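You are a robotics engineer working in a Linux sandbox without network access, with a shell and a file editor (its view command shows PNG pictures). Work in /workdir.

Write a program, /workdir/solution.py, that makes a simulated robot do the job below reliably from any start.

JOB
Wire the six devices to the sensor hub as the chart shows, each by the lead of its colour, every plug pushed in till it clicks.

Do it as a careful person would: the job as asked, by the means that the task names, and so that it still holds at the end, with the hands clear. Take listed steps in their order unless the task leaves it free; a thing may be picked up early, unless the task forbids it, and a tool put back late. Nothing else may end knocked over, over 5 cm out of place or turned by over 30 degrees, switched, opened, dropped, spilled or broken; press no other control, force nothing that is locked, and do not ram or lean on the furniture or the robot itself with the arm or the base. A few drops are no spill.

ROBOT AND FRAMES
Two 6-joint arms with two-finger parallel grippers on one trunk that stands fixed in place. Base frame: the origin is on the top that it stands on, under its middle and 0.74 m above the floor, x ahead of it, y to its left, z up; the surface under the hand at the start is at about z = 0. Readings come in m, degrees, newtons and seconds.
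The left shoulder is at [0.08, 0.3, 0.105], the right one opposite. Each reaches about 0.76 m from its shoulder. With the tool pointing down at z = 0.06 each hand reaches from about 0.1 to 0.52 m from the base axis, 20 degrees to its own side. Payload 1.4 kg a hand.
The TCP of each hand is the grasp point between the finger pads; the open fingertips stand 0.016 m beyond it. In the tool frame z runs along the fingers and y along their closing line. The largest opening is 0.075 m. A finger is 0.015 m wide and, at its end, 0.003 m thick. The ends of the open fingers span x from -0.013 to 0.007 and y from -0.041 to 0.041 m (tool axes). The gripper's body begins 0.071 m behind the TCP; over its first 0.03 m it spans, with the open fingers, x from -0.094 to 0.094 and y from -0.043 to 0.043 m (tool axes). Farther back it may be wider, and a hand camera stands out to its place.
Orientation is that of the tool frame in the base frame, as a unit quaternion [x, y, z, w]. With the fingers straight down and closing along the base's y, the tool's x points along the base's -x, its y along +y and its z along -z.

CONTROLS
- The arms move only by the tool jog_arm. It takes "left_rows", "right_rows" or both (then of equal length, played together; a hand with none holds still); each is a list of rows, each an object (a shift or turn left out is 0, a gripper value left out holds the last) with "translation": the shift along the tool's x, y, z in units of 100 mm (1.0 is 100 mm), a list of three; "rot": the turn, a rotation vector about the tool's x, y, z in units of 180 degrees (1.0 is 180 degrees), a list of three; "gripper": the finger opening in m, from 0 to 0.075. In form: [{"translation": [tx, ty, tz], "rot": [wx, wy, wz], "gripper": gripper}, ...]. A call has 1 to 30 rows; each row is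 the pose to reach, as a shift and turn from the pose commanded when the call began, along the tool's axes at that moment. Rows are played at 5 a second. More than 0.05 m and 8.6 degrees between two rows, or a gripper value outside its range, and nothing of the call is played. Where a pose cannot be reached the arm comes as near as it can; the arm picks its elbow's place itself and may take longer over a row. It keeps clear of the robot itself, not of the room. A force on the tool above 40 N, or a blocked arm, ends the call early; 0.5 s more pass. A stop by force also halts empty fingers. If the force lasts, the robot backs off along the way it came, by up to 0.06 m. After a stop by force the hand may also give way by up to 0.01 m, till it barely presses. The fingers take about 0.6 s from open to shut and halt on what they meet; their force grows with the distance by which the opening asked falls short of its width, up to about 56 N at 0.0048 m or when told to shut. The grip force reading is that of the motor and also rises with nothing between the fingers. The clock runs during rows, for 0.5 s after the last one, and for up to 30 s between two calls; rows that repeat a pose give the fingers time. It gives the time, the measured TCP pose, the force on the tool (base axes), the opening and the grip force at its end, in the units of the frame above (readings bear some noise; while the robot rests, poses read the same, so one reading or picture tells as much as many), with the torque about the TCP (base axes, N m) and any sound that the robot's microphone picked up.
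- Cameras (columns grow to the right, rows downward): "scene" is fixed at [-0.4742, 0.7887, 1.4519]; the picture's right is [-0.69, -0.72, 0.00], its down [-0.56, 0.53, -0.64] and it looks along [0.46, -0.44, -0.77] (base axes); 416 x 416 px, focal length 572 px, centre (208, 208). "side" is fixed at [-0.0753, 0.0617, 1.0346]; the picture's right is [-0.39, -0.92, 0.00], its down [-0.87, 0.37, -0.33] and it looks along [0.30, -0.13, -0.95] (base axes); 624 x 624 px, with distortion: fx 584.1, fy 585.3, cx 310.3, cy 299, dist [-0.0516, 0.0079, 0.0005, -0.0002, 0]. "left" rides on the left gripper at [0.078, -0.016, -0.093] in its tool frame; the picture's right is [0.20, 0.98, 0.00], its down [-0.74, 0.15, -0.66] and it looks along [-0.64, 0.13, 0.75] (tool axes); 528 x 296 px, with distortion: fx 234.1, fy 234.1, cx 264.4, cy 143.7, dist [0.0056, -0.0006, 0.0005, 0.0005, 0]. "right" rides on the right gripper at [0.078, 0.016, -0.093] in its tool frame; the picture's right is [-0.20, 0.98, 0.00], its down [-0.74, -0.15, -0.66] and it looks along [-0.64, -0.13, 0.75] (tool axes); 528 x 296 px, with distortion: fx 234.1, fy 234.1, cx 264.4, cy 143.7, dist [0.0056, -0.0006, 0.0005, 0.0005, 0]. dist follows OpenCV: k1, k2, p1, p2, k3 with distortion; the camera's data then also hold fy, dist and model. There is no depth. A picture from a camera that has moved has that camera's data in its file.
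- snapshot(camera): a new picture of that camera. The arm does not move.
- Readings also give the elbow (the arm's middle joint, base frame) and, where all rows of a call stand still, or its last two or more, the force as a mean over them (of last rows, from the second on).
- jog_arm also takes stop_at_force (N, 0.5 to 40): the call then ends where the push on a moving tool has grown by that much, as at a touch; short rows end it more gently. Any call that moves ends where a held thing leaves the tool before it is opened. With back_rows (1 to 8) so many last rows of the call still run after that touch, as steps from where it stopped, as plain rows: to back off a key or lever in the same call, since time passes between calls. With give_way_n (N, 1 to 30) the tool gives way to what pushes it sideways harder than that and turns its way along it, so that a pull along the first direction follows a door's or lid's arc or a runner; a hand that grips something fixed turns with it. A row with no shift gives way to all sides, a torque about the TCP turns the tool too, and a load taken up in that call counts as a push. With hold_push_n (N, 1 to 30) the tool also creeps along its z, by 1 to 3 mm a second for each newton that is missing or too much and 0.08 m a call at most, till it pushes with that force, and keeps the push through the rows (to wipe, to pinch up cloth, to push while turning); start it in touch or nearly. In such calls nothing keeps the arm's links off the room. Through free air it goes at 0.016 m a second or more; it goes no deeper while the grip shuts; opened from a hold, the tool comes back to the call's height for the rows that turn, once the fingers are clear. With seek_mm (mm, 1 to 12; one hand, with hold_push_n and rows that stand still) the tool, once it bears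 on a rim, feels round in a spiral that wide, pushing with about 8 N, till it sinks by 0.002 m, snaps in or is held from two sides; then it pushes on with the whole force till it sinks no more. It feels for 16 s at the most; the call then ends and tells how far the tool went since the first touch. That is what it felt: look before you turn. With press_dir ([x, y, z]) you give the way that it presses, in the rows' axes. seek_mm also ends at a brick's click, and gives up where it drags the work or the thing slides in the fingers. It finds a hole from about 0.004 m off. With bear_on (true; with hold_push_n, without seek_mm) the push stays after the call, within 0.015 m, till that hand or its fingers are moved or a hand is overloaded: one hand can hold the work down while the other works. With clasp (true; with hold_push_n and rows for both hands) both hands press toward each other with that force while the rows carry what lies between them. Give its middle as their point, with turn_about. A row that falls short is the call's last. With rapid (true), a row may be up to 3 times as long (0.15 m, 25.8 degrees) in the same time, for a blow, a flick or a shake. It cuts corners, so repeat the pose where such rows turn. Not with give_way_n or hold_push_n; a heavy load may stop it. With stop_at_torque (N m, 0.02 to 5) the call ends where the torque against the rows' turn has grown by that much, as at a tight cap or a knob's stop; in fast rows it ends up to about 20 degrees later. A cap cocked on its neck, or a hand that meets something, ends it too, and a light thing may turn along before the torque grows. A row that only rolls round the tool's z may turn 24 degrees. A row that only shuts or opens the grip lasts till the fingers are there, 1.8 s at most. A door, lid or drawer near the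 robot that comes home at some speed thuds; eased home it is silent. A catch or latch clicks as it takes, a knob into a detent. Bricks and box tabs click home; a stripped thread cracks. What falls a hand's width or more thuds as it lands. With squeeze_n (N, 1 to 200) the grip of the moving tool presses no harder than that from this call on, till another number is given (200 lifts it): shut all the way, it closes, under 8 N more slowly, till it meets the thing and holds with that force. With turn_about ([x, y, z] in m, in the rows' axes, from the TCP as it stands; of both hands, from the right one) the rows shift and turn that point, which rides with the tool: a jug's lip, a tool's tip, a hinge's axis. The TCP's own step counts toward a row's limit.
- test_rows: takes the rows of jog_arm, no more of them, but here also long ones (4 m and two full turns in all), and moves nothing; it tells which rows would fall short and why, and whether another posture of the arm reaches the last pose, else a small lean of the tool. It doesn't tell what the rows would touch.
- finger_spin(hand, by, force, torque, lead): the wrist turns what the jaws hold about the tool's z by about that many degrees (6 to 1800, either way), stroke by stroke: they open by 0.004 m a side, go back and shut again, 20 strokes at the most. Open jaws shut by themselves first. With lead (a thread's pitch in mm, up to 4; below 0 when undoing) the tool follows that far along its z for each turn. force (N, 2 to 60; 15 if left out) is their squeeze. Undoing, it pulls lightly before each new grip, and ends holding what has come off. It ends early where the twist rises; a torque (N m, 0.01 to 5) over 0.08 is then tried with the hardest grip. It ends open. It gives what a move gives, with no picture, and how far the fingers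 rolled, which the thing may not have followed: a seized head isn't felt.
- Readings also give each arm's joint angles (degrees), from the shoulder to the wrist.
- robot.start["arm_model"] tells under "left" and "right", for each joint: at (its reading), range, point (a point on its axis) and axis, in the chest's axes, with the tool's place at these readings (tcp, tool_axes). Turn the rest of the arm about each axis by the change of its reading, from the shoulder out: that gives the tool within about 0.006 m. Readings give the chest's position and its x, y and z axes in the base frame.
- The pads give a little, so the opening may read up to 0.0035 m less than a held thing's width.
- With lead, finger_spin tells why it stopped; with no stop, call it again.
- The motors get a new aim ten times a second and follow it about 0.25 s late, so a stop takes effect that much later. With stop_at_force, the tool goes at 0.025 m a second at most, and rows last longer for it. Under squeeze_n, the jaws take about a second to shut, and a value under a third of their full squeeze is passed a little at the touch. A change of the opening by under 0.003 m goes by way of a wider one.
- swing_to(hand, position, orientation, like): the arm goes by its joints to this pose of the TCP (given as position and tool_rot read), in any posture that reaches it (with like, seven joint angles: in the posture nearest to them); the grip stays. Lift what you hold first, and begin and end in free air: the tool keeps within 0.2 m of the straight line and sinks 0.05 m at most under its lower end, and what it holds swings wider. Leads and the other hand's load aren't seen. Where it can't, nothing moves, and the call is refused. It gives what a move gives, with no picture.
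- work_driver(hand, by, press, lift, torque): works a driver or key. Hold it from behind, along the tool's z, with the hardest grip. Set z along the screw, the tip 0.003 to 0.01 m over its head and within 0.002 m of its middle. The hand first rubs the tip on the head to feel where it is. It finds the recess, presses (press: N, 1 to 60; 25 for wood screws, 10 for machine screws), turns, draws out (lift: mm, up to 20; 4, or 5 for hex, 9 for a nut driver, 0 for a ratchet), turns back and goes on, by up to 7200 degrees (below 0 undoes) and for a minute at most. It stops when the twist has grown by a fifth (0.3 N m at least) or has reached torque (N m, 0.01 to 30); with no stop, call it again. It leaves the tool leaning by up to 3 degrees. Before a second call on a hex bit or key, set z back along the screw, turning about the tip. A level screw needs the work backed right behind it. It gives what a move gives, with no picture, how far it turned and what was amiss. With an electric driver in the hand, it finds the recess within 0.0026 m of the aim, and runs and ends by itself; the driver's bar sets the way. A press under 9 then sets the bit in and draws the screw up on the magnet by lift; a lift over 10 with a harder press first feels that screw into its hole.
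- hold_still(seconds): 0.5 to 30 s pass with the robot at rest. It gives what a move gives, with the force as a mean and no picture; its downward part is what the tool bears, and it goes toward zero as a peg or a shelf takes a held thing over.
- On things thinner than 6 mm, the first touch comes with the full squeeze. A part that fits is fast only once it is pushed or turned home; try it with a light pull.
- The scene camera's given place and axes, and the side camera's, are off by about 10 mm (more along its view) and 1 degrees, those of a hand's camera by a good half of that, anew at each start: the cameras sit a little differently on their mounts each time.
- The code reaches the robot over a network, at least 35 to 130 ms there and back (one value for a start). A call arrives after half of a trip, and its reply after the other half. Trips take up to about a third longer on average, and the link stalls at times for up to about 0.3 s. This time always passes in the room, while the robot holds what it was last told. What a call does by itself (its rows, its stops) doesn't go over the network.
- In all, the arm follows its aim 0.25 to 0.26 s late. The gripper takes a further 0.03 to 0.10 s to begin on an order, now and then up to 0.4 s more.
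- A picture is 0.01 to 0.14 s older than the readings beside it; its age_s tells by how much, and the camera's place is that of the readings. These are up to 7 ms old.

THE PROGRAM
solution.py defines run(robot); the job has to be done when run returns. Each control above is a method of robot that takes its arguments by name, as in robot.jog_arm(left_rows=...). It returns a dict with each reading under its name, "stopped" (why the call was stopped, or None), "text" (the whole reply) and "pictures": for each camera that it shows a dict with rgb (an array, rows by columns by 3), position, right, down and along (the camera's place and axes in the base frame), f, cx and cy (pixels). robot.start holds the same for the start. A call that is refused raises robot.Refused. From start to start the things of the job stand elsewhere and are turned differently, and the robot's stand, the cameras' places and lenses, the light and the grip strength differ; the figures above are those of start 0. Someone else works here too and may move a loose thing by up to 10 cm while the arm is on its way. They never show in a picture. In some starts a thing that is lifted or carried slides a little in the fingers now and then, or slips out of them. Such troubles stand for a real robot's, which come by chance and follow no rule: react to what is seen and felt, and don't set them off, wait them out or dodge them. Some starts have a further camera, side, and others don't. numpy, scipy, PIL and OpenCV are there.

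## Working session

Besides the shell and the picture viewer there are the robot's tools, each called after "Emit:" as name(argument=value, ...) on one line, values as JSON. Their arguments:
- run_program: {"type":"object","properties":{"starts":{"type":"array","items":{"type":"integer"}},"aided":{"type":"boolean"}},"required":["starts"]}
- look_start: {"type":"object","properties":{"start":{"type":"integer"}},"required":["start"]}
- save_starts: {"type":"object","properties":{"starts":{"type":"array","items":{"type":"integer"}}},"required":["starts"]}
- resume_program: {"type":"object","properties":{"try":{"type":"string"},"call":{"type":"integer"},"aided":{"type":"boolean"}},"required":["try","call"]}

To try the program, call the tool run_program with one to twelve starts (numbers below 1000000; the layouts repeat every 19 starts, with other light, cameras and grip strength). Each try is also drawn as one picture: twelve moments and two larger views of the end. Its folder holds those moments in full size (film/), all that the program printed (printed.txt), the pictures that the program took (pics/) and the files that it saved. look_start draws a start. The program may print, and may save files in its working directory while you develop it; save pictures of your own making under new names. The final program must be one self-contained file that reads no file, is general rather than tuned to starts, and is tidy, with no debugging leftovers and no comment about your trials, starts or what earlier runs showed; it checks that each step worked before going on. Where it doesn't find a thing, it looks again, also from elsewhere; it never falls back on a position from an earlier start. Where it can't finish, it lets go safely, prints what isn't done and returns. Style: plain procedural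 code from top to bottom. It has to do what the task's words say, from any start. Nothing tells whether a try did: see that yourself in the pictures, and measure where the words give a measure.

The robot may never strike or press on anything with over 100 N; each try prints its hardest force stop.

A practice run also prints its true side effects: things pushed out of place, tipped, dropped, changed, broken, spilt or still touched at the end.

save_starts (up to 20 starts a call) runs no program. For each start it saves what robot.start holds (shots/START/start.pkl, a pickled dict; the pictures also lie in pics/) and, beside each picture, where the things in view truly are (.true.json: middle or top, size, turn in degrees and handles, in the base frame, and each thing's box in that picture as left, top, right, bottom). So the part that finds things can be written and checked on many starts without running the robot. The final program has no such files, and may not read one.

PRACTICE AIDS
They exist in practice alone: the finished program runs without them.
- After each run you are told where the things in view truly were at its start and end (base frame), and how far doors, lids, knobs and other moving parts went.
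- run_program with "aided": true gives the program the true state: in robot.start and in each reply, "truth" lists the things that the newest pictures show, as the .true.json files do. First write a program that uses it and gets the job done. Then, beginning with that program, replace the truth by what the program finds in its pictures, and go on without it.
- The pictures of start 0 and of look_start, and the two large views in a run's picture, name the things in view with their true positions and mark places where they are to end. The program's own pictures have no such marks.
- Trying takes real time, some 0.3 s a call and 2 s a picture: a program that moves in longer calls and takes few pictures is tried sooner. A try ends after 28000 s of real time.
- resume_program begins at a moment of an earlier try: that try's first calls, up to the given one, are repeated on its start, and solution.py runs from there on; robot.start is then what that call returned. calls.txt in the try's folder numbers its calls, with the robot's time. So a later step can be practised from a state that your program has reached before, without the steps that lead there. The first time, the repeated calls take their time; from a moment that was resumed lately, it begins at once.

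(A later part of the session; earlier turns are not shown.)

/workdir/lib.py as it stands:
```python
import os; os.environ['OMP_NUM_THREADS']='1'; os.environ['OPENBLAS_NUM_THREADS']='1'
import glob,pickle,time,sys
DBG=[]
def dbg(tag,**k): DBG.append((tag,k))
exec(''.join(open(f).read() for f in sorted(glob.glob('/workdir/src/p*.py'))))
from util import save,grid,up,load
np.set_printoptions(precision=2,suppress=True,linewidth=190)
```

```bash
cd /workdir && wc -l src/*.py && python3 show.py 011 | head -150
```

```text
   91 src/p1_head.py
  200 src/p2_arm.py
  223 src/p3_see.py
  141 src/p4_plugs.py
    6 src/p5_chart.py
  254 src/p6_job.py
  915 total
24 c16 v6 tips right [ 7.7 -1.5 -4.2] [-0.  -0.1  0.   0.1]
51 c31 v13 tips left [ 6.9  2.6 -2. ] [ 0.2 -0.9 -0.1  0.8]
54 c33 v14 search yellow ['407,75,8.0 y-2 p1 m0.04 err [-5.   2.4  1. ] y-1 tilt90', '408,11,7.7 y-1 p2 m0.04 err [-4.3  2.1  0.7] y-0 tilt90']
54 c33 v14 choice yellow 1 407,75,8.0 y-2 p1
58 c35 v15 hover 407,74,8.1 y-3 p8 m0.14  err [-5.1  0.6  1.1] y-2 tilt90
58 c35 v15 joint 408,74,7.6 y-4 p16 m0.17  err [-4.4  1.1  0.6] y-3 tilt90
61 c38 v16 held [ 1.   0.6 14.3] p22.9 y-3.5 m0.25  err [-6.9  3.6 -0.7] y-5 tilt91
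61 c38 v16 grip {'gap': 0.0124, 'ok': True}
66 c41 v17 held [-0.6  2.2 16. ] p-0.3 y3.0 m0.31  err [-3.1  4.1  1.6] y0 tilt67
68 42 REPLY stopped in row 6 (left hand): the force on the tool passed its limit at 40 N (the readings are from after the stop); the commanded pose is now the measured one {'stops so far': '1, the hardest at 40 N', 'stopped in row 6 (left hand)': 'the force on the tool passed its limit at 40 N (the readings are from after the stop); the commanded pose is now the measured one'}
68 c42 v17 stopped {'why': 'stopped in row 6 (left hand): the force on the tool passed its limit at 40 N (the readings are from after the stop); the commanded pose is now the measured one', 'text': ".985, -0.01, 0.174]\nright_ft_force: [0.1, -0.7, -0.5]\nright_torque: [0.04, -0.01, 0.04]\nright_finger_gap: 0.075\nright_grasp_force: 0.2\nright_joint angles: [-24.3, -15.1, 0.0, 100.4, 75.9, 83.0, -23.0]\nright_elbow: [0.0151, -0.2801, 0.36]\nleft joints allow a turn about the tool's z of: [130.0, -110.0]\nchest position: [0.0001, 0.0, 0.1051]\nchest axes: [[1.0, 0.0, 0.0], [0.0, 1.0, 0.0], [0.0, 0.0, 1.0]]\nstops so far: 1, the hardest at 40 N\nstopped in row 6 (left hand): the force on the tool passed its limit at 40 N (the readings are from after the stop); the commanded pose is now the measured one"}
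71 43 REPLY None {'stops so far': '1, the hardest at 40 N'}
71 c44 v18 held [ 1.3  2.5 15.5] p-14.2 y1.9 m0.30  err [-4.9  4.4  1.3] y-1 tilt67
71 c44 v18 no path [432. 254.  49.]
71 c44 v18 no path [432. 254.  53.]
71 c44 v18 no path [432. 254.  46.]
71 c44 v18 no path [432. 258.  49.]
71 c44 v18 no path [432. 251.  49.]
71 c44 v18 no path [381. 195.  54.]
73 45 REPLY None {'stops so far': '1, the hardest at 40 N'}
74 46 REPLY None {'stops so far': '1, the hardest at 40 N'}
76 47 REPLY None {'stops so far': '1, the hardest at 40 N'}
76 c48 v19 search yellow ['432,91,7.8 y3 p2 m0.04 err [-5.9  0.8  0.8] y-1 tilt90', '388,209,7.5 y16 p2 m0.05 err [-3.2  1.8  0.5] y-2 tilt90']
76 c48 v19 choice yellow 3 432,91,7.8 y3 p2
80 49 REPLY None {'stops so far': '1, the hardest at 40 N'}
80 c50 v20 hover 432,92,7.7 y1 p8 m0.14  err [-6.   1.7  0.7] y-3 tilt90
80 c50 v20 joint 431,91,8.2 y1 p10 m0.15  err [-6.8  1.4  1.2] y-3 tilt90
82 51 REPLY None {'stops so far': '1, the hardest at 40 N'}
83 52 REPLY None {'stops so far': '1, the hardest at 40 N'}
83 c53 v21 held [ 0.1  0.6 15.1] p26.0 y-6.2 m0.25  err [-9.4  3.2 -0.6] y-5 tilt91
83 c53 v21 grip {'gap': 0.0126, 'ok': True}
85 54 REPLY None {'stops so far': '1, the hardest at 40 N'}
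88 55 REPLY None {'stops so far': '1, the hardest at 40 N'}
88 c56 v22 held [-1.3  1.9 17.6] p7.7 y-4.8 m0.30  err [-4.7  4.1  1.8] y-7 tilt67
90 57 REPLY stopped in row 8 (left hand): the force on the tool passed its limit at 40 N (the readings are from after the stop); the commanded pose is now the measured one {'stops so far': '2, the hardest at 40 N', 'stopped in row 8 (left hand)': 'the force on the tool passed its limit at 40 N (the readings are from after the stop); the commanded pose is now the measured one'}
90 c57 v22 stopped {'why': 'stopped in row 8 (left hand): the force on the tool passed its limit at 40 N (the readings are from after the stop); the commanded pose is now the measured one', 'text': "0.985, -0.01, 0.174]\nright_ft_force: [-0.7, 0.0, 0.8]\nright_torque: [0.02, -0.02, -0.01]\nright_finger_gap: 0.075\nright_grasp_force: 0.0\nright_joint angles: [-24.3, -15.1, 0.0, 100.4, 75.9, 83.0, -23.0]\nright_elbow: [0.0151, -0.2801, 0.36]\nleft joints allow a turn about the tool's z of: [160.0, -80.0]\nchest position: [0.0001, 0.0, 0.1051]\nchest axes: [[1.0, 0.0, 0.0], [0.0, 1.0, 0.0], [0.0, 0.0, 1.0]]\nstops so far: 2, the hardest at 40 N\nstopped in row 8 (left hand): the force on the tool passed its limit at 40 N (the readings are from after the stop); the commanded pose is now the measured one"}
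93 58 REPLY None {'stops so far': '2, the hardest at 40 N'}
93 c59 v23 held [ 0.2  2.5 16.7] p-12.1 y-4.1 m0.29  err [-7.7  4.   2.8] y-7 tilt66
97 60 REPLY stopped in row 10 (left hand): the force on the tool passed its limit at 48 N (the readings are from after the stop); the commanded pose is now the measured one {'stops so far': '3, the hardest at 48 N', 'stopped in row 10 (left hand)': 'the force on the tool passed its limit at 48 N (the readings are from after the stop); the commanded pose is now the measured one'}
97 c60 v23 stopped {'why': 'stopped in row 10 (left hand): the force on the tool passed its limit at 48 N (the readings are from after the stop); the commanded pose is now the measured one', 'text': "0.01, 0.174]\nright_ft_force: [-1.3, 0.3, -0.8]\nright_torque: [0.03, 0.01, -0.02]\nright_finger_gap: 0.075\nright_grasp_force: 0.1\nright_joint angles: [-24.3, -15.1, 0.0, 100.4, 75.9, 83.0, -23.0]\nright_elbow: [0.0151, -0.2801, 0.36]\nleft joints allow a turn about the tool's z of: [150.0, -90.0]\nchest position: [0.0001, 0.0, 0.1051]\nchest axes: [[1.0, 0.0, 0.0001], [0.0, 1.0, 0.0], [-0.0001, 0.0, 1.0]]\nstops so far: 3, the hardest at 48 N\nstopped in row 10 (left hand): the force on the tool passed its limit at 48 N (the readings are from after the stop); the commanded pose is now the measured one"}
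99 61 REPLY stopped in row 2 (left hand): the force on the tool passed its limit at 47 N (the readings are from after the stop); the commanded pose is now the measured one {'stops so far': '4, the hardest at 48 N', 'stopped in row 2 (left hand)': 'the force on the tool passed its limit at 47 N (the readings are from after the stop); the commanded pose is now the measured one'}
99 c61 v23 stopped {'why': 'stopped in row 2 (left hand): the force on the tool passed its limit at 47 N (the readings are from after the stop); the commanded pose is now the measured one', 'text': ", 0.174]\nright_ft_force: [-0.7, 0.6, -1.0]\nright_torque: [-0.02, 0.0, 0.0]\nright_finger_gap: 0.075\nright_grasp_force: 0.0\nright_joint angles: [-24.3, -15.1, 0.0, 100.4, 75.9, 83.0, -23.0]\nright_elbow: [0.0151, -0.2801, 0.36]\nleft joints allow a turn about the tool's z of: [150.0, -90.0]\nchest position: [0.0001, 0.0, 0.1051]\nchest axes: [[1.0, 0.0, 0.0002], [0.0, 1.0, 0.0001], [-0.0002, -0.0001, 1.0]]\nstops so far: 4, the hardest at 48 N\nstopped in row 2 (left hand): the force on the tool passed its limit at 47 N (the readings are from after the stop); the commanded pose is now the measured one"}
101 62 REPLY stopped in row 4 (left hand): the force on the tool passed its limit at 56 N (the readings are from after the stop); the commanded pose is now the measured one {'stops so far': '5, the hardest at 56 N', 'stopped in row 4 (left hand)': 'the force on the tool passed its limit at 56 N (the readings are from after the stop); the commanded pose is now the measured one'}
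101 c62 v23 stopped {'why': 'stopped in row 4 (left hand): the force on the tool passed its limit at 56 N (the readings are from after the stop); the commanded pose is now the measured one', 'text': "0.011, 0.174]\nright_ft_force: [0.2, 0.2, -0.1]\nright_torque: [-0.01, -0.02, 0.04]\nright_finger_gap: 0.075\nright_grasp_force: 0.0\nright_joint angles: [-24.3, -15.1, 0.0, 100.4, 75.9, 83.0, -23.0]\nright_elbow: [0.0151, -0.2801, 0.36]\nleft joints allow a turn about the tool's z of: [150.0, -90.0]\nchest position: [0.0001, 0.0, 0.1051]\nchest axes: [[1.0, 0.0, 0.0002], [0.0, 1.0, 0.0], [-0.0002, 0.0, 1.0]]\nstops so far: 5, the hardest at 56 N\nstopped in row 4 (left hand): the force on the tool passed its limit at 56 N (the readings are from after the stop); the commanded pose is now the measured one"}
102 63 REPLY stopped in row 2 (left hand): the force on the tool passed its limit at 50 N (the readings are from after the stop); the commanded pose is now the measured one {'stops so far': '6, the hardest at 56 N', 'stopped in row 2 (left hand)': 'the force on the tool passed its limit at 50 N (the readings are from after the stop); the commanded pose is now the measured one'}
102 c63 v23 stopped {'why': 'stopped in row 2 (left hand): the force on the tool passed its limit at 50 N (the readings are from after the stop); the commanded pose is now the measured one', 'text': "174]\nright_ft_force: [-0.2, 0.5, -0.2]\nright_torque: [0.0, -0.02, -0.03]\nright_finger_gap: 0.075\nright_grasp_force: 0.0\nright_joint angles: [-24.3, -15.1, 0.0, 100.4, 75.9, 83.0, -23.0]\nright_elbow: [0.0163, -0.2799, 0.3601]\nleft joints allow a turn about the tool's z of: [150.0, -90.0]\nchest position: [0.0001, 0.0, 0.1051]\nchest axes: [[1.0, 0.0, 0.0002], [0.0, 1.0, 0.0001], [-0.0002, -0.0001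, 1.0]]\nstops so far: 6, the hardest at 56 N\nstopped in row 2 (left hand): the force on the tool passed its limit at 50 N (the readings are from after the stop); the commanded pose is now the measured one"}
104 64 REPLY stopped in row 4 (left hand): the force on the tool passed its limit at 58 N (the readings are from after the stop); the commanded pose is now the measured one {'stops so far': '7, the hardest at 58 N', 'stopped in row 4 (left hand)': 'the force on the tool passed its limit at 58 N (the readings are from after the stop); the commanded pose is now the measured one'}
104 c64 v23 stopped {'why': 'stopped in row 4 (left hand): the force on the tool passed its limit at 58 N (the readings are from after the stop); the commanded pose is now the measured one', 'text': "ght_ft_force: [0.3, 0.2, 0.1]\nright_torque: [-0.01, -0.03, -0.02]\nright_finger_gap: 0.075\nright_grasp_force: 0.1\nright_joint angles: [-24.3, -15.1, 0.0, 100.3, 75.9, 83.0, -23.0]\nright_elbow: [0.0163, -0.2799, 0.3601]\nleft joints allow a turn about the tool's z of: [150.0, -90.0]\nchest position: [0.0002, 0.0, 0.1051]\nchest axes: [[1.0, -0.0001, 0.0002], [0.0001, 1.0, 0.0001], [-0.0002, -0.0001, 1.0]]\nstops so far: 7, the hardest at 58 N\nstopped in row 4 (left hand): the force on the tool passed its limit at 58 N (the readings are from after the stop); the commanded pose is now the measured one"}
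104 c64 v23 no path [380.  76.  55.]
105 65 REPLY None {'stops so far': '7, the hardest at 58 N'}
105 c65 v23 no path [405.  77. 136.]
108 66 REPLY None {'stops so far': '7, the hardest at 58 N'}
108 c67 v24 search yellow ['424,75,7.4 y-6 p2 m0.06 err [-4.   1.1  0.4] y-0 tilt90', '416,212,7.9 y24 p2 m0.06 err [-4.4  0.6  0.9] y-0 tilt90']
108 c67 v24 choice yellow 3 424,75,7.4 y-6 p2
112 68 REPLY None {'stops so far': '7, the hardest at 58 N'}
112 c69 v25 hover 424,78,7.9 y-9 p8 m0.12  err [-4.4  3.6  0.9] y-3 tilt90
112 c69 v25 joint 418,77,11.2 y-7 p1 m0.12  err [-10.2   3.2   4.2] y-1 tilt90
114 70 REPLY None {'stops so far': '7, the hardest at 58 N'}
115 71 REPLY None {'stops so far': '7, the hardest at 58 N'}
115 c72 v26 held [-1.1  0.6 15. ] p25.9 y-0.7 m0.25  err [-12.3   3.8   0.2] y-3 tilt91
115 c72 v26 grip {'gap': 0.0124, 'ok': True}
117 73 REPLY None {'stops so far': '7, the hardest at 58 N'}
119 74 REPLY None {'stops so far': '7, the hardest at 58 N'}
119 c75 v27 held [-1.9  1.8 18.1] p4.1 y-0.9 m0.29  err [-8.2  4.4  2.1] y-5 tilt67
122 76 REPLY stopped in row 9 (left hand): the force on the tool passed its limit at 40 N (the readings are from after the stop); the commanded pose is now the measured one {'stops so far': '8, the hardest at 58 N', 'stopped in row 9 (left hand)': 'the force on the tool passed its limit at 40 N (the readings are from after the stop); the commanded pose is now the measured one'}
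122 c76 v27 stopped {'why': 'stopped in row 9 (left hand): the force on the tool passed its limit at 40 N (the readings are from after the stop); the commanded pose is now the measured one', 'text': "11, 0.175]\nright_ft_force: [-0.3, -0.6, -1.1]\nright_torque: [-0.03, -0.01, 0.0]\nright_finger_gap: 0.075\nright_grasp_force: 0.0\nright_joint angles: [-24.3, -15.1, 0.0, 100.3, 75.9, 83.0, -23.0]\nright_elbow: [0.0163, -0.2799, 0.3601]\nleft joints allow a turn about the tool's z of: [150.0, -90.0]\nchest position: [0.0001, 0.0, 0.1051]\nchest axes: [[1.0, 0.0, 0.0001], [0.0, 1.0, 0.0], [-0.0001, 0.0, 1.0]]\nstops so far: 8, the hardest at 58 N\nstopped in row 9 (left hand): the force on the tool passed its limit at 40 N (the readings are from after the stop); the commanded pose is now the measured one"}
125 77 REPLY None {'stops so far': '8, the hardest at 58 N'}
125 c78 v28 held [-1.1  2.4 17.5] p-14.0 y-1.6 m0.28  err [-9.3  4.1  3.2] y-6 tilt68
128 79 REPLY None {'stops so far': '8, the hardest at 58 N'}
129 80 REPLY None {'stops so far': '8, the hardest at 58 N'}
130 81 REPLY stopped in row 3 (left hand): the arm was blocked (forearm on something outside); the commanded pose is now the measured one {'the left forearm leant on something, up to 21 N': '', 'stops so far': '9, the hardest at 58 N', 'stopped in row 3 (left hand)': 'the arm was blocked (forearm on something outside); the commanded pose is now the measured one'}
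130 c81 v28 stopped {'why': 'stopped in row 3 (left hand): the arm was blocked (forearm on something outside); the commanded pose is now the measured one', 'text': "an force: [0.23, 0.53, -0.86]\nright_torque: [-0.01, -0.02, -0.02]\nright_finger_gap: 0.075\nright_grasp_force: 0.0\nright_joint angles: [-24.3, -15.0, 0.0, 100.2, 75.9, 83.0, -23.0]\nright_elbow: [0.0163, -0.2799, 0.3601]\nleft joints allow a turn about the tool's z of: [140.0, -100.0]\nthe left forearm leant on something, up to 21 N\nchest position: [0.0001, 0.0, 0.1051]\nchest axes: [[1.0, 0.0, 0.0001], [0.0, 1.0, 0.0], [-0.0001, 0.0, 1.0]]\nstops so far: 9, the hardest at 58 N\nstopped in row 3 (left hand): the arm was blocked (forearm on something outside); the commanded pose is now the measured one"}
131 82 REPLY None {'the left forearm leant on something, up to 6 N': '', 'stops so far': '9, the hardest at 58 N'}
132 83 REPLY None {'stops so far': '9, the hardest at 58 N'}
133 84 REPLY None {'stops so far': '9, the hardest at 58 N'}
133 c84 v28 no path [379.  65.  56.]
134 85 REPLY None {'stops so far': '9, the hardest at 58 N'}
134 c85 v28 no path [423.  62. 119.]
137 86 REPLY None {'stops so far': '9, the hardest at 58 N'}
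137 c87 v29 search yellow ['413,205,8.0 y21 p2 m0.05 err [-3.6  1.3  1. ] y-1 tilt90', '420,40,7.8 y-14 p3 m0.06 err [-4.8  1.8  0.8] y-0 tilt90']
137 c87 v29 choice yellow 1 413,205,8.0 y21 p2
141 88 REPLY None {'stops so far': '9, the hardest at 58 N'}
141 c89 v30 hover 412,204,9.1 y19 p9 m0.23  err [-5.5  0.4  2.1] y-3 tilt90
141 c89 v30 joint 413,205,9.2 y19 p11 m0.25  err [-4.3  0.8  2.2] y-3 tilt90
144 90 REPLY None {'stops so far': '9, the hardest at 58 N'}
145 91 REPLY None {'stops so far': '9, the hardest at 58 N'}
145 c92 v31 held [ 3.1 -0.8 -1.5] p13.3 y-3.8 m0.28  err [-18.9  -3.3  10.5] y-4 tilt91
145 c92 v31 grip {'gap': 0.0122, 'ok': True}
146 93 REPLY None {'stops so far': '9, the hardest at 58 N'}
149 94 REPLY None {'stops so far': '9, the hardest at 58 N'}
149 c95 v32 held [4.1 0.8 3.1] p-1.6 y0.3 m0.35  err [-12.    2.9  13.1] y-1 tilt67
152 96 REPLY stopped in row 6 (left hand): the force on the tool passed its limit at 40 N (the readings are from after the stop); the commanded pose is now the measured one {'stops so far': '10, the hardest at 58 N', 'stopped in row 6 (left hand)': 'the force on the tool passed its limit at 40 N (the readings are from after the stop); the commanded pose is now the measured one'}
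152 c96 v32 stopped {'why': 'stopped in row 6 (left hand): the force on the tool passed its limit at 40 N (the readings are from after the stop); the commanded pose is now the measured one', 'text': " -0.011, 0.175]\nright_ft_force: [-1.6, 0.1, -1.2]\nright_torque: [-0.01, -0.04, 0.03]\nright_finger_gap: 0.075\nright_grasp_force: 0.1\nright_joint angles: [-24.3, -15.0, 0.0, 100.2, 75.9, 83.0, -23.0]\nright_elbow: [0.0163, -0.2799, 0.3601]\nleft joints allow a turn about the tool's z of: [130.0, -110.0]\nchest position: [0.0001, 0.0, 0.1051]\nchest axes: [[1.0, 0.0, 0.0], [0.0, 1.0, 0.0], [0.0, 0.0, 1.0]]\nstops so far: 10, the hardest at 58 N\nstopped in row 6 (left hand): the force on the tool passed its limit at 40 N (the readings are from after the stop); the commanded pose is now the measured one"}
154 97 REPLY None {'stops so far': '10, the hardest at 58 N'}
154 c98 v33 held [7.  1.5 7.8] p-14.5 y-0.1 m0.33  err [-12.8   3.7   7.8] y-1 tilt67
154 c98 v33 no path [436. 250.  41.]
154 c98 v33 no path [436. 250.  44.]
154 c98 v33 no path [436. 250.  37.]
154 c98 v33 no path [436. 254.  41.]
154 c98 v33 no path [436. 247.  41.]
154 c98 v33 no path [385. 197.  45.]
156 99 REPLY None {'stops so far': '10, the hardest at 58 N'}
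157 100 REPLY None {'stops so far': '10, the hardest at 58 N'}
160 101 REPLY None {'stops so far': '10, the hardest at 58 N'}
160 c102 v34 search yellow ['417,53,7.5 y-13 p1 m0.04 err [-4.5  1.2  0.5] y0 tilt90', '390,213,7.7 y23 p2 m0.05 err [-3.1  1.7  0.7] y-1 tilt90']
160 c102 v34 choice yellow 3 417,53,7.5 y-13 p1
163 103 REPLY None {'stops so far': '10, the hardest at 58 N'}
163 c104 v35 hover 418,55,8.5 y-15 p8 m0.13  err [-4.2  2.8  1.5] y-2 tilt90
163 c104 v35 joint 414,55,10.9 y-14 p3 m0.13  err [-8.1  2.9  3.9] y-1 tilt90
166 105 REPLY None {'stops so far': '10, the hardest at 58 N'}
167 106 REPLY None {'stops so far': '10, the hardest at 58 N'}
167 c107 v36 held [-0.6  0.6 14. ] p24.9 y-2.3 m0.24  err [-10.9   5.4   0.7] y-3 tilt90
167 c107 v36 grip {'gap': 0.0122, 'ok': True}
168 108 REPLY None {'stops so far': '10, the hardest at 58 N'}
171 109 REPLY None {'stops so far': '10, the hardest at 58 N'}
```

```bash
cd /workdir && cat src/p1_head.py src/p2_arm.py
```

```text
"""Wire six devices to a sensor hub as the chart behind it shows.

The hand cameras find the sockets, read the chart and find the plugs. Each plug
is gripped from behind as it lies, carried to its socket, lined up by sight and
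pushed in till it clicks. Lengths are in metres and poses are 4x4 matrices in
the base frame. A plug's frame has x along its pin; a socket's has x into it.
"""
import cv2
import numpy as np
from scipy import ndimage
from scipy.optimize import least_squares, linear_sum_assignment
from scipy.spatial.transform import Rotation

MM = 0.001
DEG = np.pi / 180

# The sockets from left to right: three devices, the hub's six ports, three devices.
SOCKET_PLACES = np.array([374, 284, 194, 105, 63, 21, -21, -63, -105, -194, -284, -374]) * MM
HUB_PORTS = range(3, 9)
DEVICES = (0, 1, 2, 9, 10, 11)
SOCKET_HEIGHT = 35 * MM
HUB_TOP, DEVICE_TOP = 75 * MM, 165 * MM

# A plug as cylinders (from, to, radius) along its axis, measured from its middle.
PLUG_SLEEVE = np.array([[-35, -25, 2.1], [-25, -21.3, 3.0], [-21.3, -17.6, 3.6],
                        [-17.6, -14, 4.15], [-14, 7.5, 7.0]]) * MM
PLUG_METAL = np.array([[7.5, 16, 6.9], [16, 24.5, 2.4]]) * MM
PLUG_RADIUS, PIN_END, PIN_DEPTH = 7 * MM, 25 * MM, 9 * MM

# How far a plug may be from a guess: along, aside, up, yaw, pitch.
LYING_SPREAD = np.array([15 * MM, 15 * MM, 2 * MM, 30 * DEG, 2 * DEG])
HELD_SPREAD = np.array([2.5 * MM, 1 * MM, 2 * MM, 2 * DEG, 3 * DEG])

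# Hue (degrees) and saturation of the leads. Grey is told by its bluish cast.
HUES = {'orange': (25, 0.80), 'yellow': (50, 0.76), 'green': (132, 0.60),
        'blue': (223, 0.73), 'purple': (268, 0.59)}
COLOURS = (*HUES, 'grey')

# A finger as cross-sections in tool axes: z, least x, greatest x, thickness.
FINGER = np.array([[16, -4, 7, 3], [-5, -19, 7, 7], [-44, -48, 8, 25], [-58, -65, 9, 29]]) * MM
FINGERTIP = np.array([6, 1.7, 15.3]) * MM
GRIPPER_BODY = np.array([[x, y, z] for x in (-94, 9) for y in (-43, 43) for z in (-71, -101)]) * MM
PAD = np.array([1.2, 0, 10.5]) * MM
GRIP_TILT, GRIP_BACK = 39, 5.5 * MM
WIDE, NARROW = 0.075, 0.027

# The joints, from the shoulder out: play through friction, and stiffness in N m / rad.
JOINT_PLAY = np.array([0.06, 0.13, 0.15, 0.45, 0.45, 0.48]) * DEG
JOINT_STIFFNESS = np.array([300, 300, 300, 11, 11, 11])
ARM_ERRORS = 22


# ---------------------------------------------------------------- geometry

def turned(vector):
    return cv2.Rodrigues(np.asarray(vector, float))[0]


def pose(position=(0, 0, 0), axes=np.eye(3)):
    result = np.eye(4)
    result[:3, :3], result[:3, 3] = axes, position
    return result


def nudged(start, twist):
    return pose(start[:3, 3] + twist[:3], turned(twist[3:]) @ start[:3, :3])


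def twist_between(start, end):
    turn = Rotation.from_matrix(end[:3, :3] @ start[:3, :3].T).as_rotvec()
    return np.r_[end[:3, 3] - start[:3, 3], turn]


def placed(frame, points):
    return np.asarray(points) @ frame[:3, :3].T + frame[:3, 3]


def attitude(yaw=0, tilt=0, roll=0):
    """Tool axes for fingers that point down, then lean ahead by tilt (all in degrees)."""
    lean = Rotation.from_euler('ZXY', [yaw, roll, -tilt], degrees=True).as_matrix()
    return lean @ np.diag([-1.0, 1.0, -1.0])


def yaw_of(frame):
    return np.arctan2(frame[1, 0], frame[0, 0])


def level(position, yaw):
    return pose(position, turned([0, 0, yaw]))


# ---------------------------------------------------------------- the arms

def make_arm(start, name):
    model = start['arm_model'][name]
    joints = [i for i, axis in enumerate(model['axis']) if any(axis)]
    chest = pose(start['chest position'], np.array(start['chest axes']).T)
    axes = np.array(model['axis'])[joints] @ chest[:3, :3].T
    tool_axes = Rotation.from_matrix(np.array(model['tool_axes']).T).as_matrix()
    arm = {'name': name, 'side': 1 if name == 'left' else -1,
           'axes': axes / np.linalg.norm(axes, axis=1, keepdims=True),
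           'points': placed(chest, np.array(model['point'])[joints]),
           'zero': np.array(model['at'])[joints] * DEG,
           'range': np.array(model['range'])[joints].T * DEG,
           'tool': chest @ pose(model['tcp'], tool_axes), 'joints': joints,
           'errors': np.zeros(ARM_ERRORS), 'sag': np.zeros(6), 'way': np.zeros(6),
           'opening': WIDE}
    take_readings(arm, start)
    arm['aim'] = arm['command'] = arm['now']
    picture = start['pictures'][name]
    arm['mount'] = np.linalg.inv(read_pose(arm, start)) @ picture_pose(picture)
    arm['unmount'] = np.linalg.inv(arm['mount'])
    arm['lens'] = make_lens(picture)
    return arm


def read_pose(arm, reply):
    axes = Rotation.from_quat(reply[arm['name'] + '_tool_rot']).as_matrix()
    return pose(reply[arm['name'] + '_position'], axes)


def take_readings(arm, reply):
    """Note the finger gap and the joint angles, refined by the finer reading of the pose."""
    angles = np.array(reply[arm['name'] + '_joint angles'])[arm['joints']] * DEG
    tool, jacobian = chain(arm, angles)
    finer = np.linalg.lstsq(jacobian, twist_between(tool, read_pose(arm, reply)), rcond=0.01)[0]
    arm['now'], arm['gap'] = angles + finer, reply[arm['name'] + '_finger_gap']


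def chain(arm, angles):
    """The tool's pose as the motors read it, and its Jacobian."""
    frame, axes, points = np.eye(4), np.zeros((6, 3)), np.zeros((6, 3))
    for i, angle in enumerate(angles - arm['zero']):
        axis, point = arm['axes'][i], arm['points'][i]
        axes[i], points[i] = frame[:3, :3] @ axis, placed(frame, point)
        turn = turned(axis * angle)
        frame = frame @ pose(point - turn @ point, turn)
    tool = frame @ arm['tool']
    return tool, np.vstack([np.cross(axes, tool[:3, 3] - points).T, axes.T])


def error_twists(tool, jacobian):
    """How each unknown error of an arm, at its likely size, displaces the tool."""
    load = -jacobian[2, 1:5] / (0.3, 0.3, 0.1, 0.1)
    twists = np.zeros((6, ARM_ERRORS))
    twists[:, :6] = jacobian * 2 * DEG
    twists[:, 6:10] = jacobian[:, 1:5] * load * DEG
    twists[:3, 10:16] = np.hstack([np.eye(3) * 10 * MM, tool[:3, :3] * 6 * MM])
    twists[3:, 16:22] = np.hstack([np.eye(3) * 0.7 * DEG, tool[:3, :3] * 1.5 * DEG])
    return twists


def true_chain(arm, angles):
    """Where the tool really is at these joint readings, and its Jacobian."""
    tool, jacobian = chain(arm, angles)
    return nudged(tool, error_twists(tool, jacobian) @ arm['errors']), jacobian


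def hand_pose(arm):
    return true_chain(arm, arm['now'])[0]


def solve(arm, goal, angles):
    """Joint angles near the given ones that bring the tool to goal, or None."""
    low, high = arm['range'][0] + 2 * DEG, arm['range'][1] - 2 * DEG
    for _ in range(30):
        tool, jacobian = true_chain(arm, angles)
        miss = twist_between(tool, goal)
        if np.abs(miss[:3]).max() < 0.05 * MM and np.abs(miss[3:]).max() < 0.02 * DEG:
            return angles
        step = np.linalg.solve(jacobian.T @ jacobian + 1e-5 * np.eye(6), jacobian.T @ miss)
        angles = np.clip(angles + step * min(1, 0.4 / np.abs(step).max()), low, high)
    return None


def strain(arm, goal):
    """Near 0 for a pose in the middle of all joint ranges, 1 at a limit, inf out of reach."""
    angles = solve(arm, goal, arm['zero'])
    if angles is None:
        return np.inf
    low, high = arm['range']
    return np.max(((2 * angles - low - high) / (high - low)) ** 2)


def trace(arm, goals, pace):
    """Joint angles for each row of a path by straight lines through goals, or None."""
    angles, path = arm['aim'], []
    start = true_chain(arm, angles)[0]
    for goal in goals:
        twist = twist_between(start, goal)
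        count = 1 + int(max(np.linalg.norm(twist[:3]) / pace, np.linalg.norm(twist[3:]) / (6 * DEG)))
        for row in range(1, count + 1):
            angles = solve(arm, nudged(start, twist * row / count), angles)
            if angles is None:
                return None
            path.append(angles)
        start = goal
    return path


def play(job, arm, commands):
    """Send joint commands to the arm as jog rows. False if the robot ended the call early."""
    for first in range(0, len(commands), 30):
        start, rows = chain(arm, arm['command'])[0], []
        for command in commands[first:first + 30]:
            twist = twist_between(start, chain(arm, command)[0]).reshape(2, 3) @ start[:3, :3]
            rows.append({'translation': list(twist[0] * 10), 'rot': list(twist[1] / np.pi),
                         'gripper': arm['opening']})
        reply = job['robot'].jog_arm(**{arm['name'] + '_rows': rows})
        take_readings(arm, reply)
        arm['command'] = command
        job['heard'] += ' ' + str(reply.get('heard', ''))
        if reply['stopped'] or 'out of reach' in reply['text']:
            dbg('stopped', why=reply['stopped'], text=reply['text'][-600:])
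            arm['aim'] = arm['command'] = arm['now']
            return False
    return True


def move(job, arm, goals, pace=0.03, rest=3, touching=False):
    """Take the tool through goals, leading each joint by its play. False if it didn't get there."""
    path = trace(arm, goals, pace)
    if path is None:
        dbg('no path', goal=goals[-1])
        return False
    commands, before = [], arm['now']
    for angles in path:
        arm['way'] = np.where(np.abs(angles - before) > 0.03 * DEG, np.sign(angles - before), arm['way'])
        commands.append(angles + arm['sag'] + arm['way'] * JOINT_PLAY)
        before = angles
    if not play(job, arm, commands + commands[-1:] * rest):
        return False
    arm['aim'] = path[-1]
    dbg('move', arm=arm['name'], goal=goals[-1], off=twist_between(goals[-1], hand_pose(arm)), rest=rest, touching=touching)
    if rest >= 2 and not touching:
        limit = 0.5 * DEG + 3 * JOINT_PLAY
        arm['sag'] = np.clip(arm['sag'] + arm['aim'] - arm['now'], -limit, limit)
    return touching or np.linalg.norm(twist_between(goals[-1], hand_pose(arm))[:3]) < 0.015


def settle(job, arm, goal, within=1.0 * MM):
    """Move to goal and correct till the pads are that close to their place across the plug."""
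    for _ in range(4):
        if not move(job, arm, [goal], pace=0.015, rest=2):
            return False
        miss = (placed(hand_pose(arm), PAD) - placed(goal, PAD)) @ goal[:3, :3]
        if max(abs(miss[1]), np.hypot(miss[0], miss[2]) / 1.5) < within:
            break
    return True


def set_fingers(job, arm, opening):
    arm['opening'] = opening
    return play(job, arm, [arm['command']] * 2)


def lean_on(job, arm, point, force):
    """Bend the soft joints so that the tool's point pushes with force, and keeps its attitude."""
    tool, jacobian = true_chain(arm, arm['aim'])
    torques = jacobian.T @ np.r_[force, np.cross(tool[:3, :3] @ point, force)]
    change = arm['aim'] + arm['sag'] + torques / JOINT_STIFFNESS - arm['command']
    count = 1 + int(np.linalg.norm(change) / (3 * DEG))
    return play(job, arm, [arm['command'] + change * min(row / count, 1) for row in range(1, count + 2)])


def finger_corners(gap, side):
    """The corners of a finger's cross-sections in tool axes."""
    return np.array([[[x, side * (gap / 2 + y), z] for x in (back, front) for y in (0, thickness)]
                     for z, back, front, thickness in FINGER])


def travel(job, arm, goal, pace=0.03, rest=3):
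    """Go to goal by way of the free air above the leads and before the rail."""
    def aloft(frame):
        x, y, z = frame[:3, 3]
        return pose([min(x, job['rail'][0] - 0.06), y, max(z, 0.085)], frame[:3, :3])

    start = true_chain(arm, arm['aim'])[0]
    twist = twist_between(start, goal)
    if np.linalg.norm(twist[:3]) < 0.05 and np.linalg.norm(twist[3:]) < 12 * DEG:
        return move(job, arm, [goal], pace, rest)
    goals = [aloft(start), aloft(goal), goal]
    if trace(arm, goals, pace) is None:
        goals.insert(1, pose([0.32, arm['side'] * 0.22, 0.15], attitude(tilt=25)))
    return move(job, arm, goals, pace, rest)


def park(job, arm):
    return travel(job, arm, pose([0.27, arm['side'] * 0.38, 0.2], attitude(tilt=15)), pace=0.04, rest=0)
```

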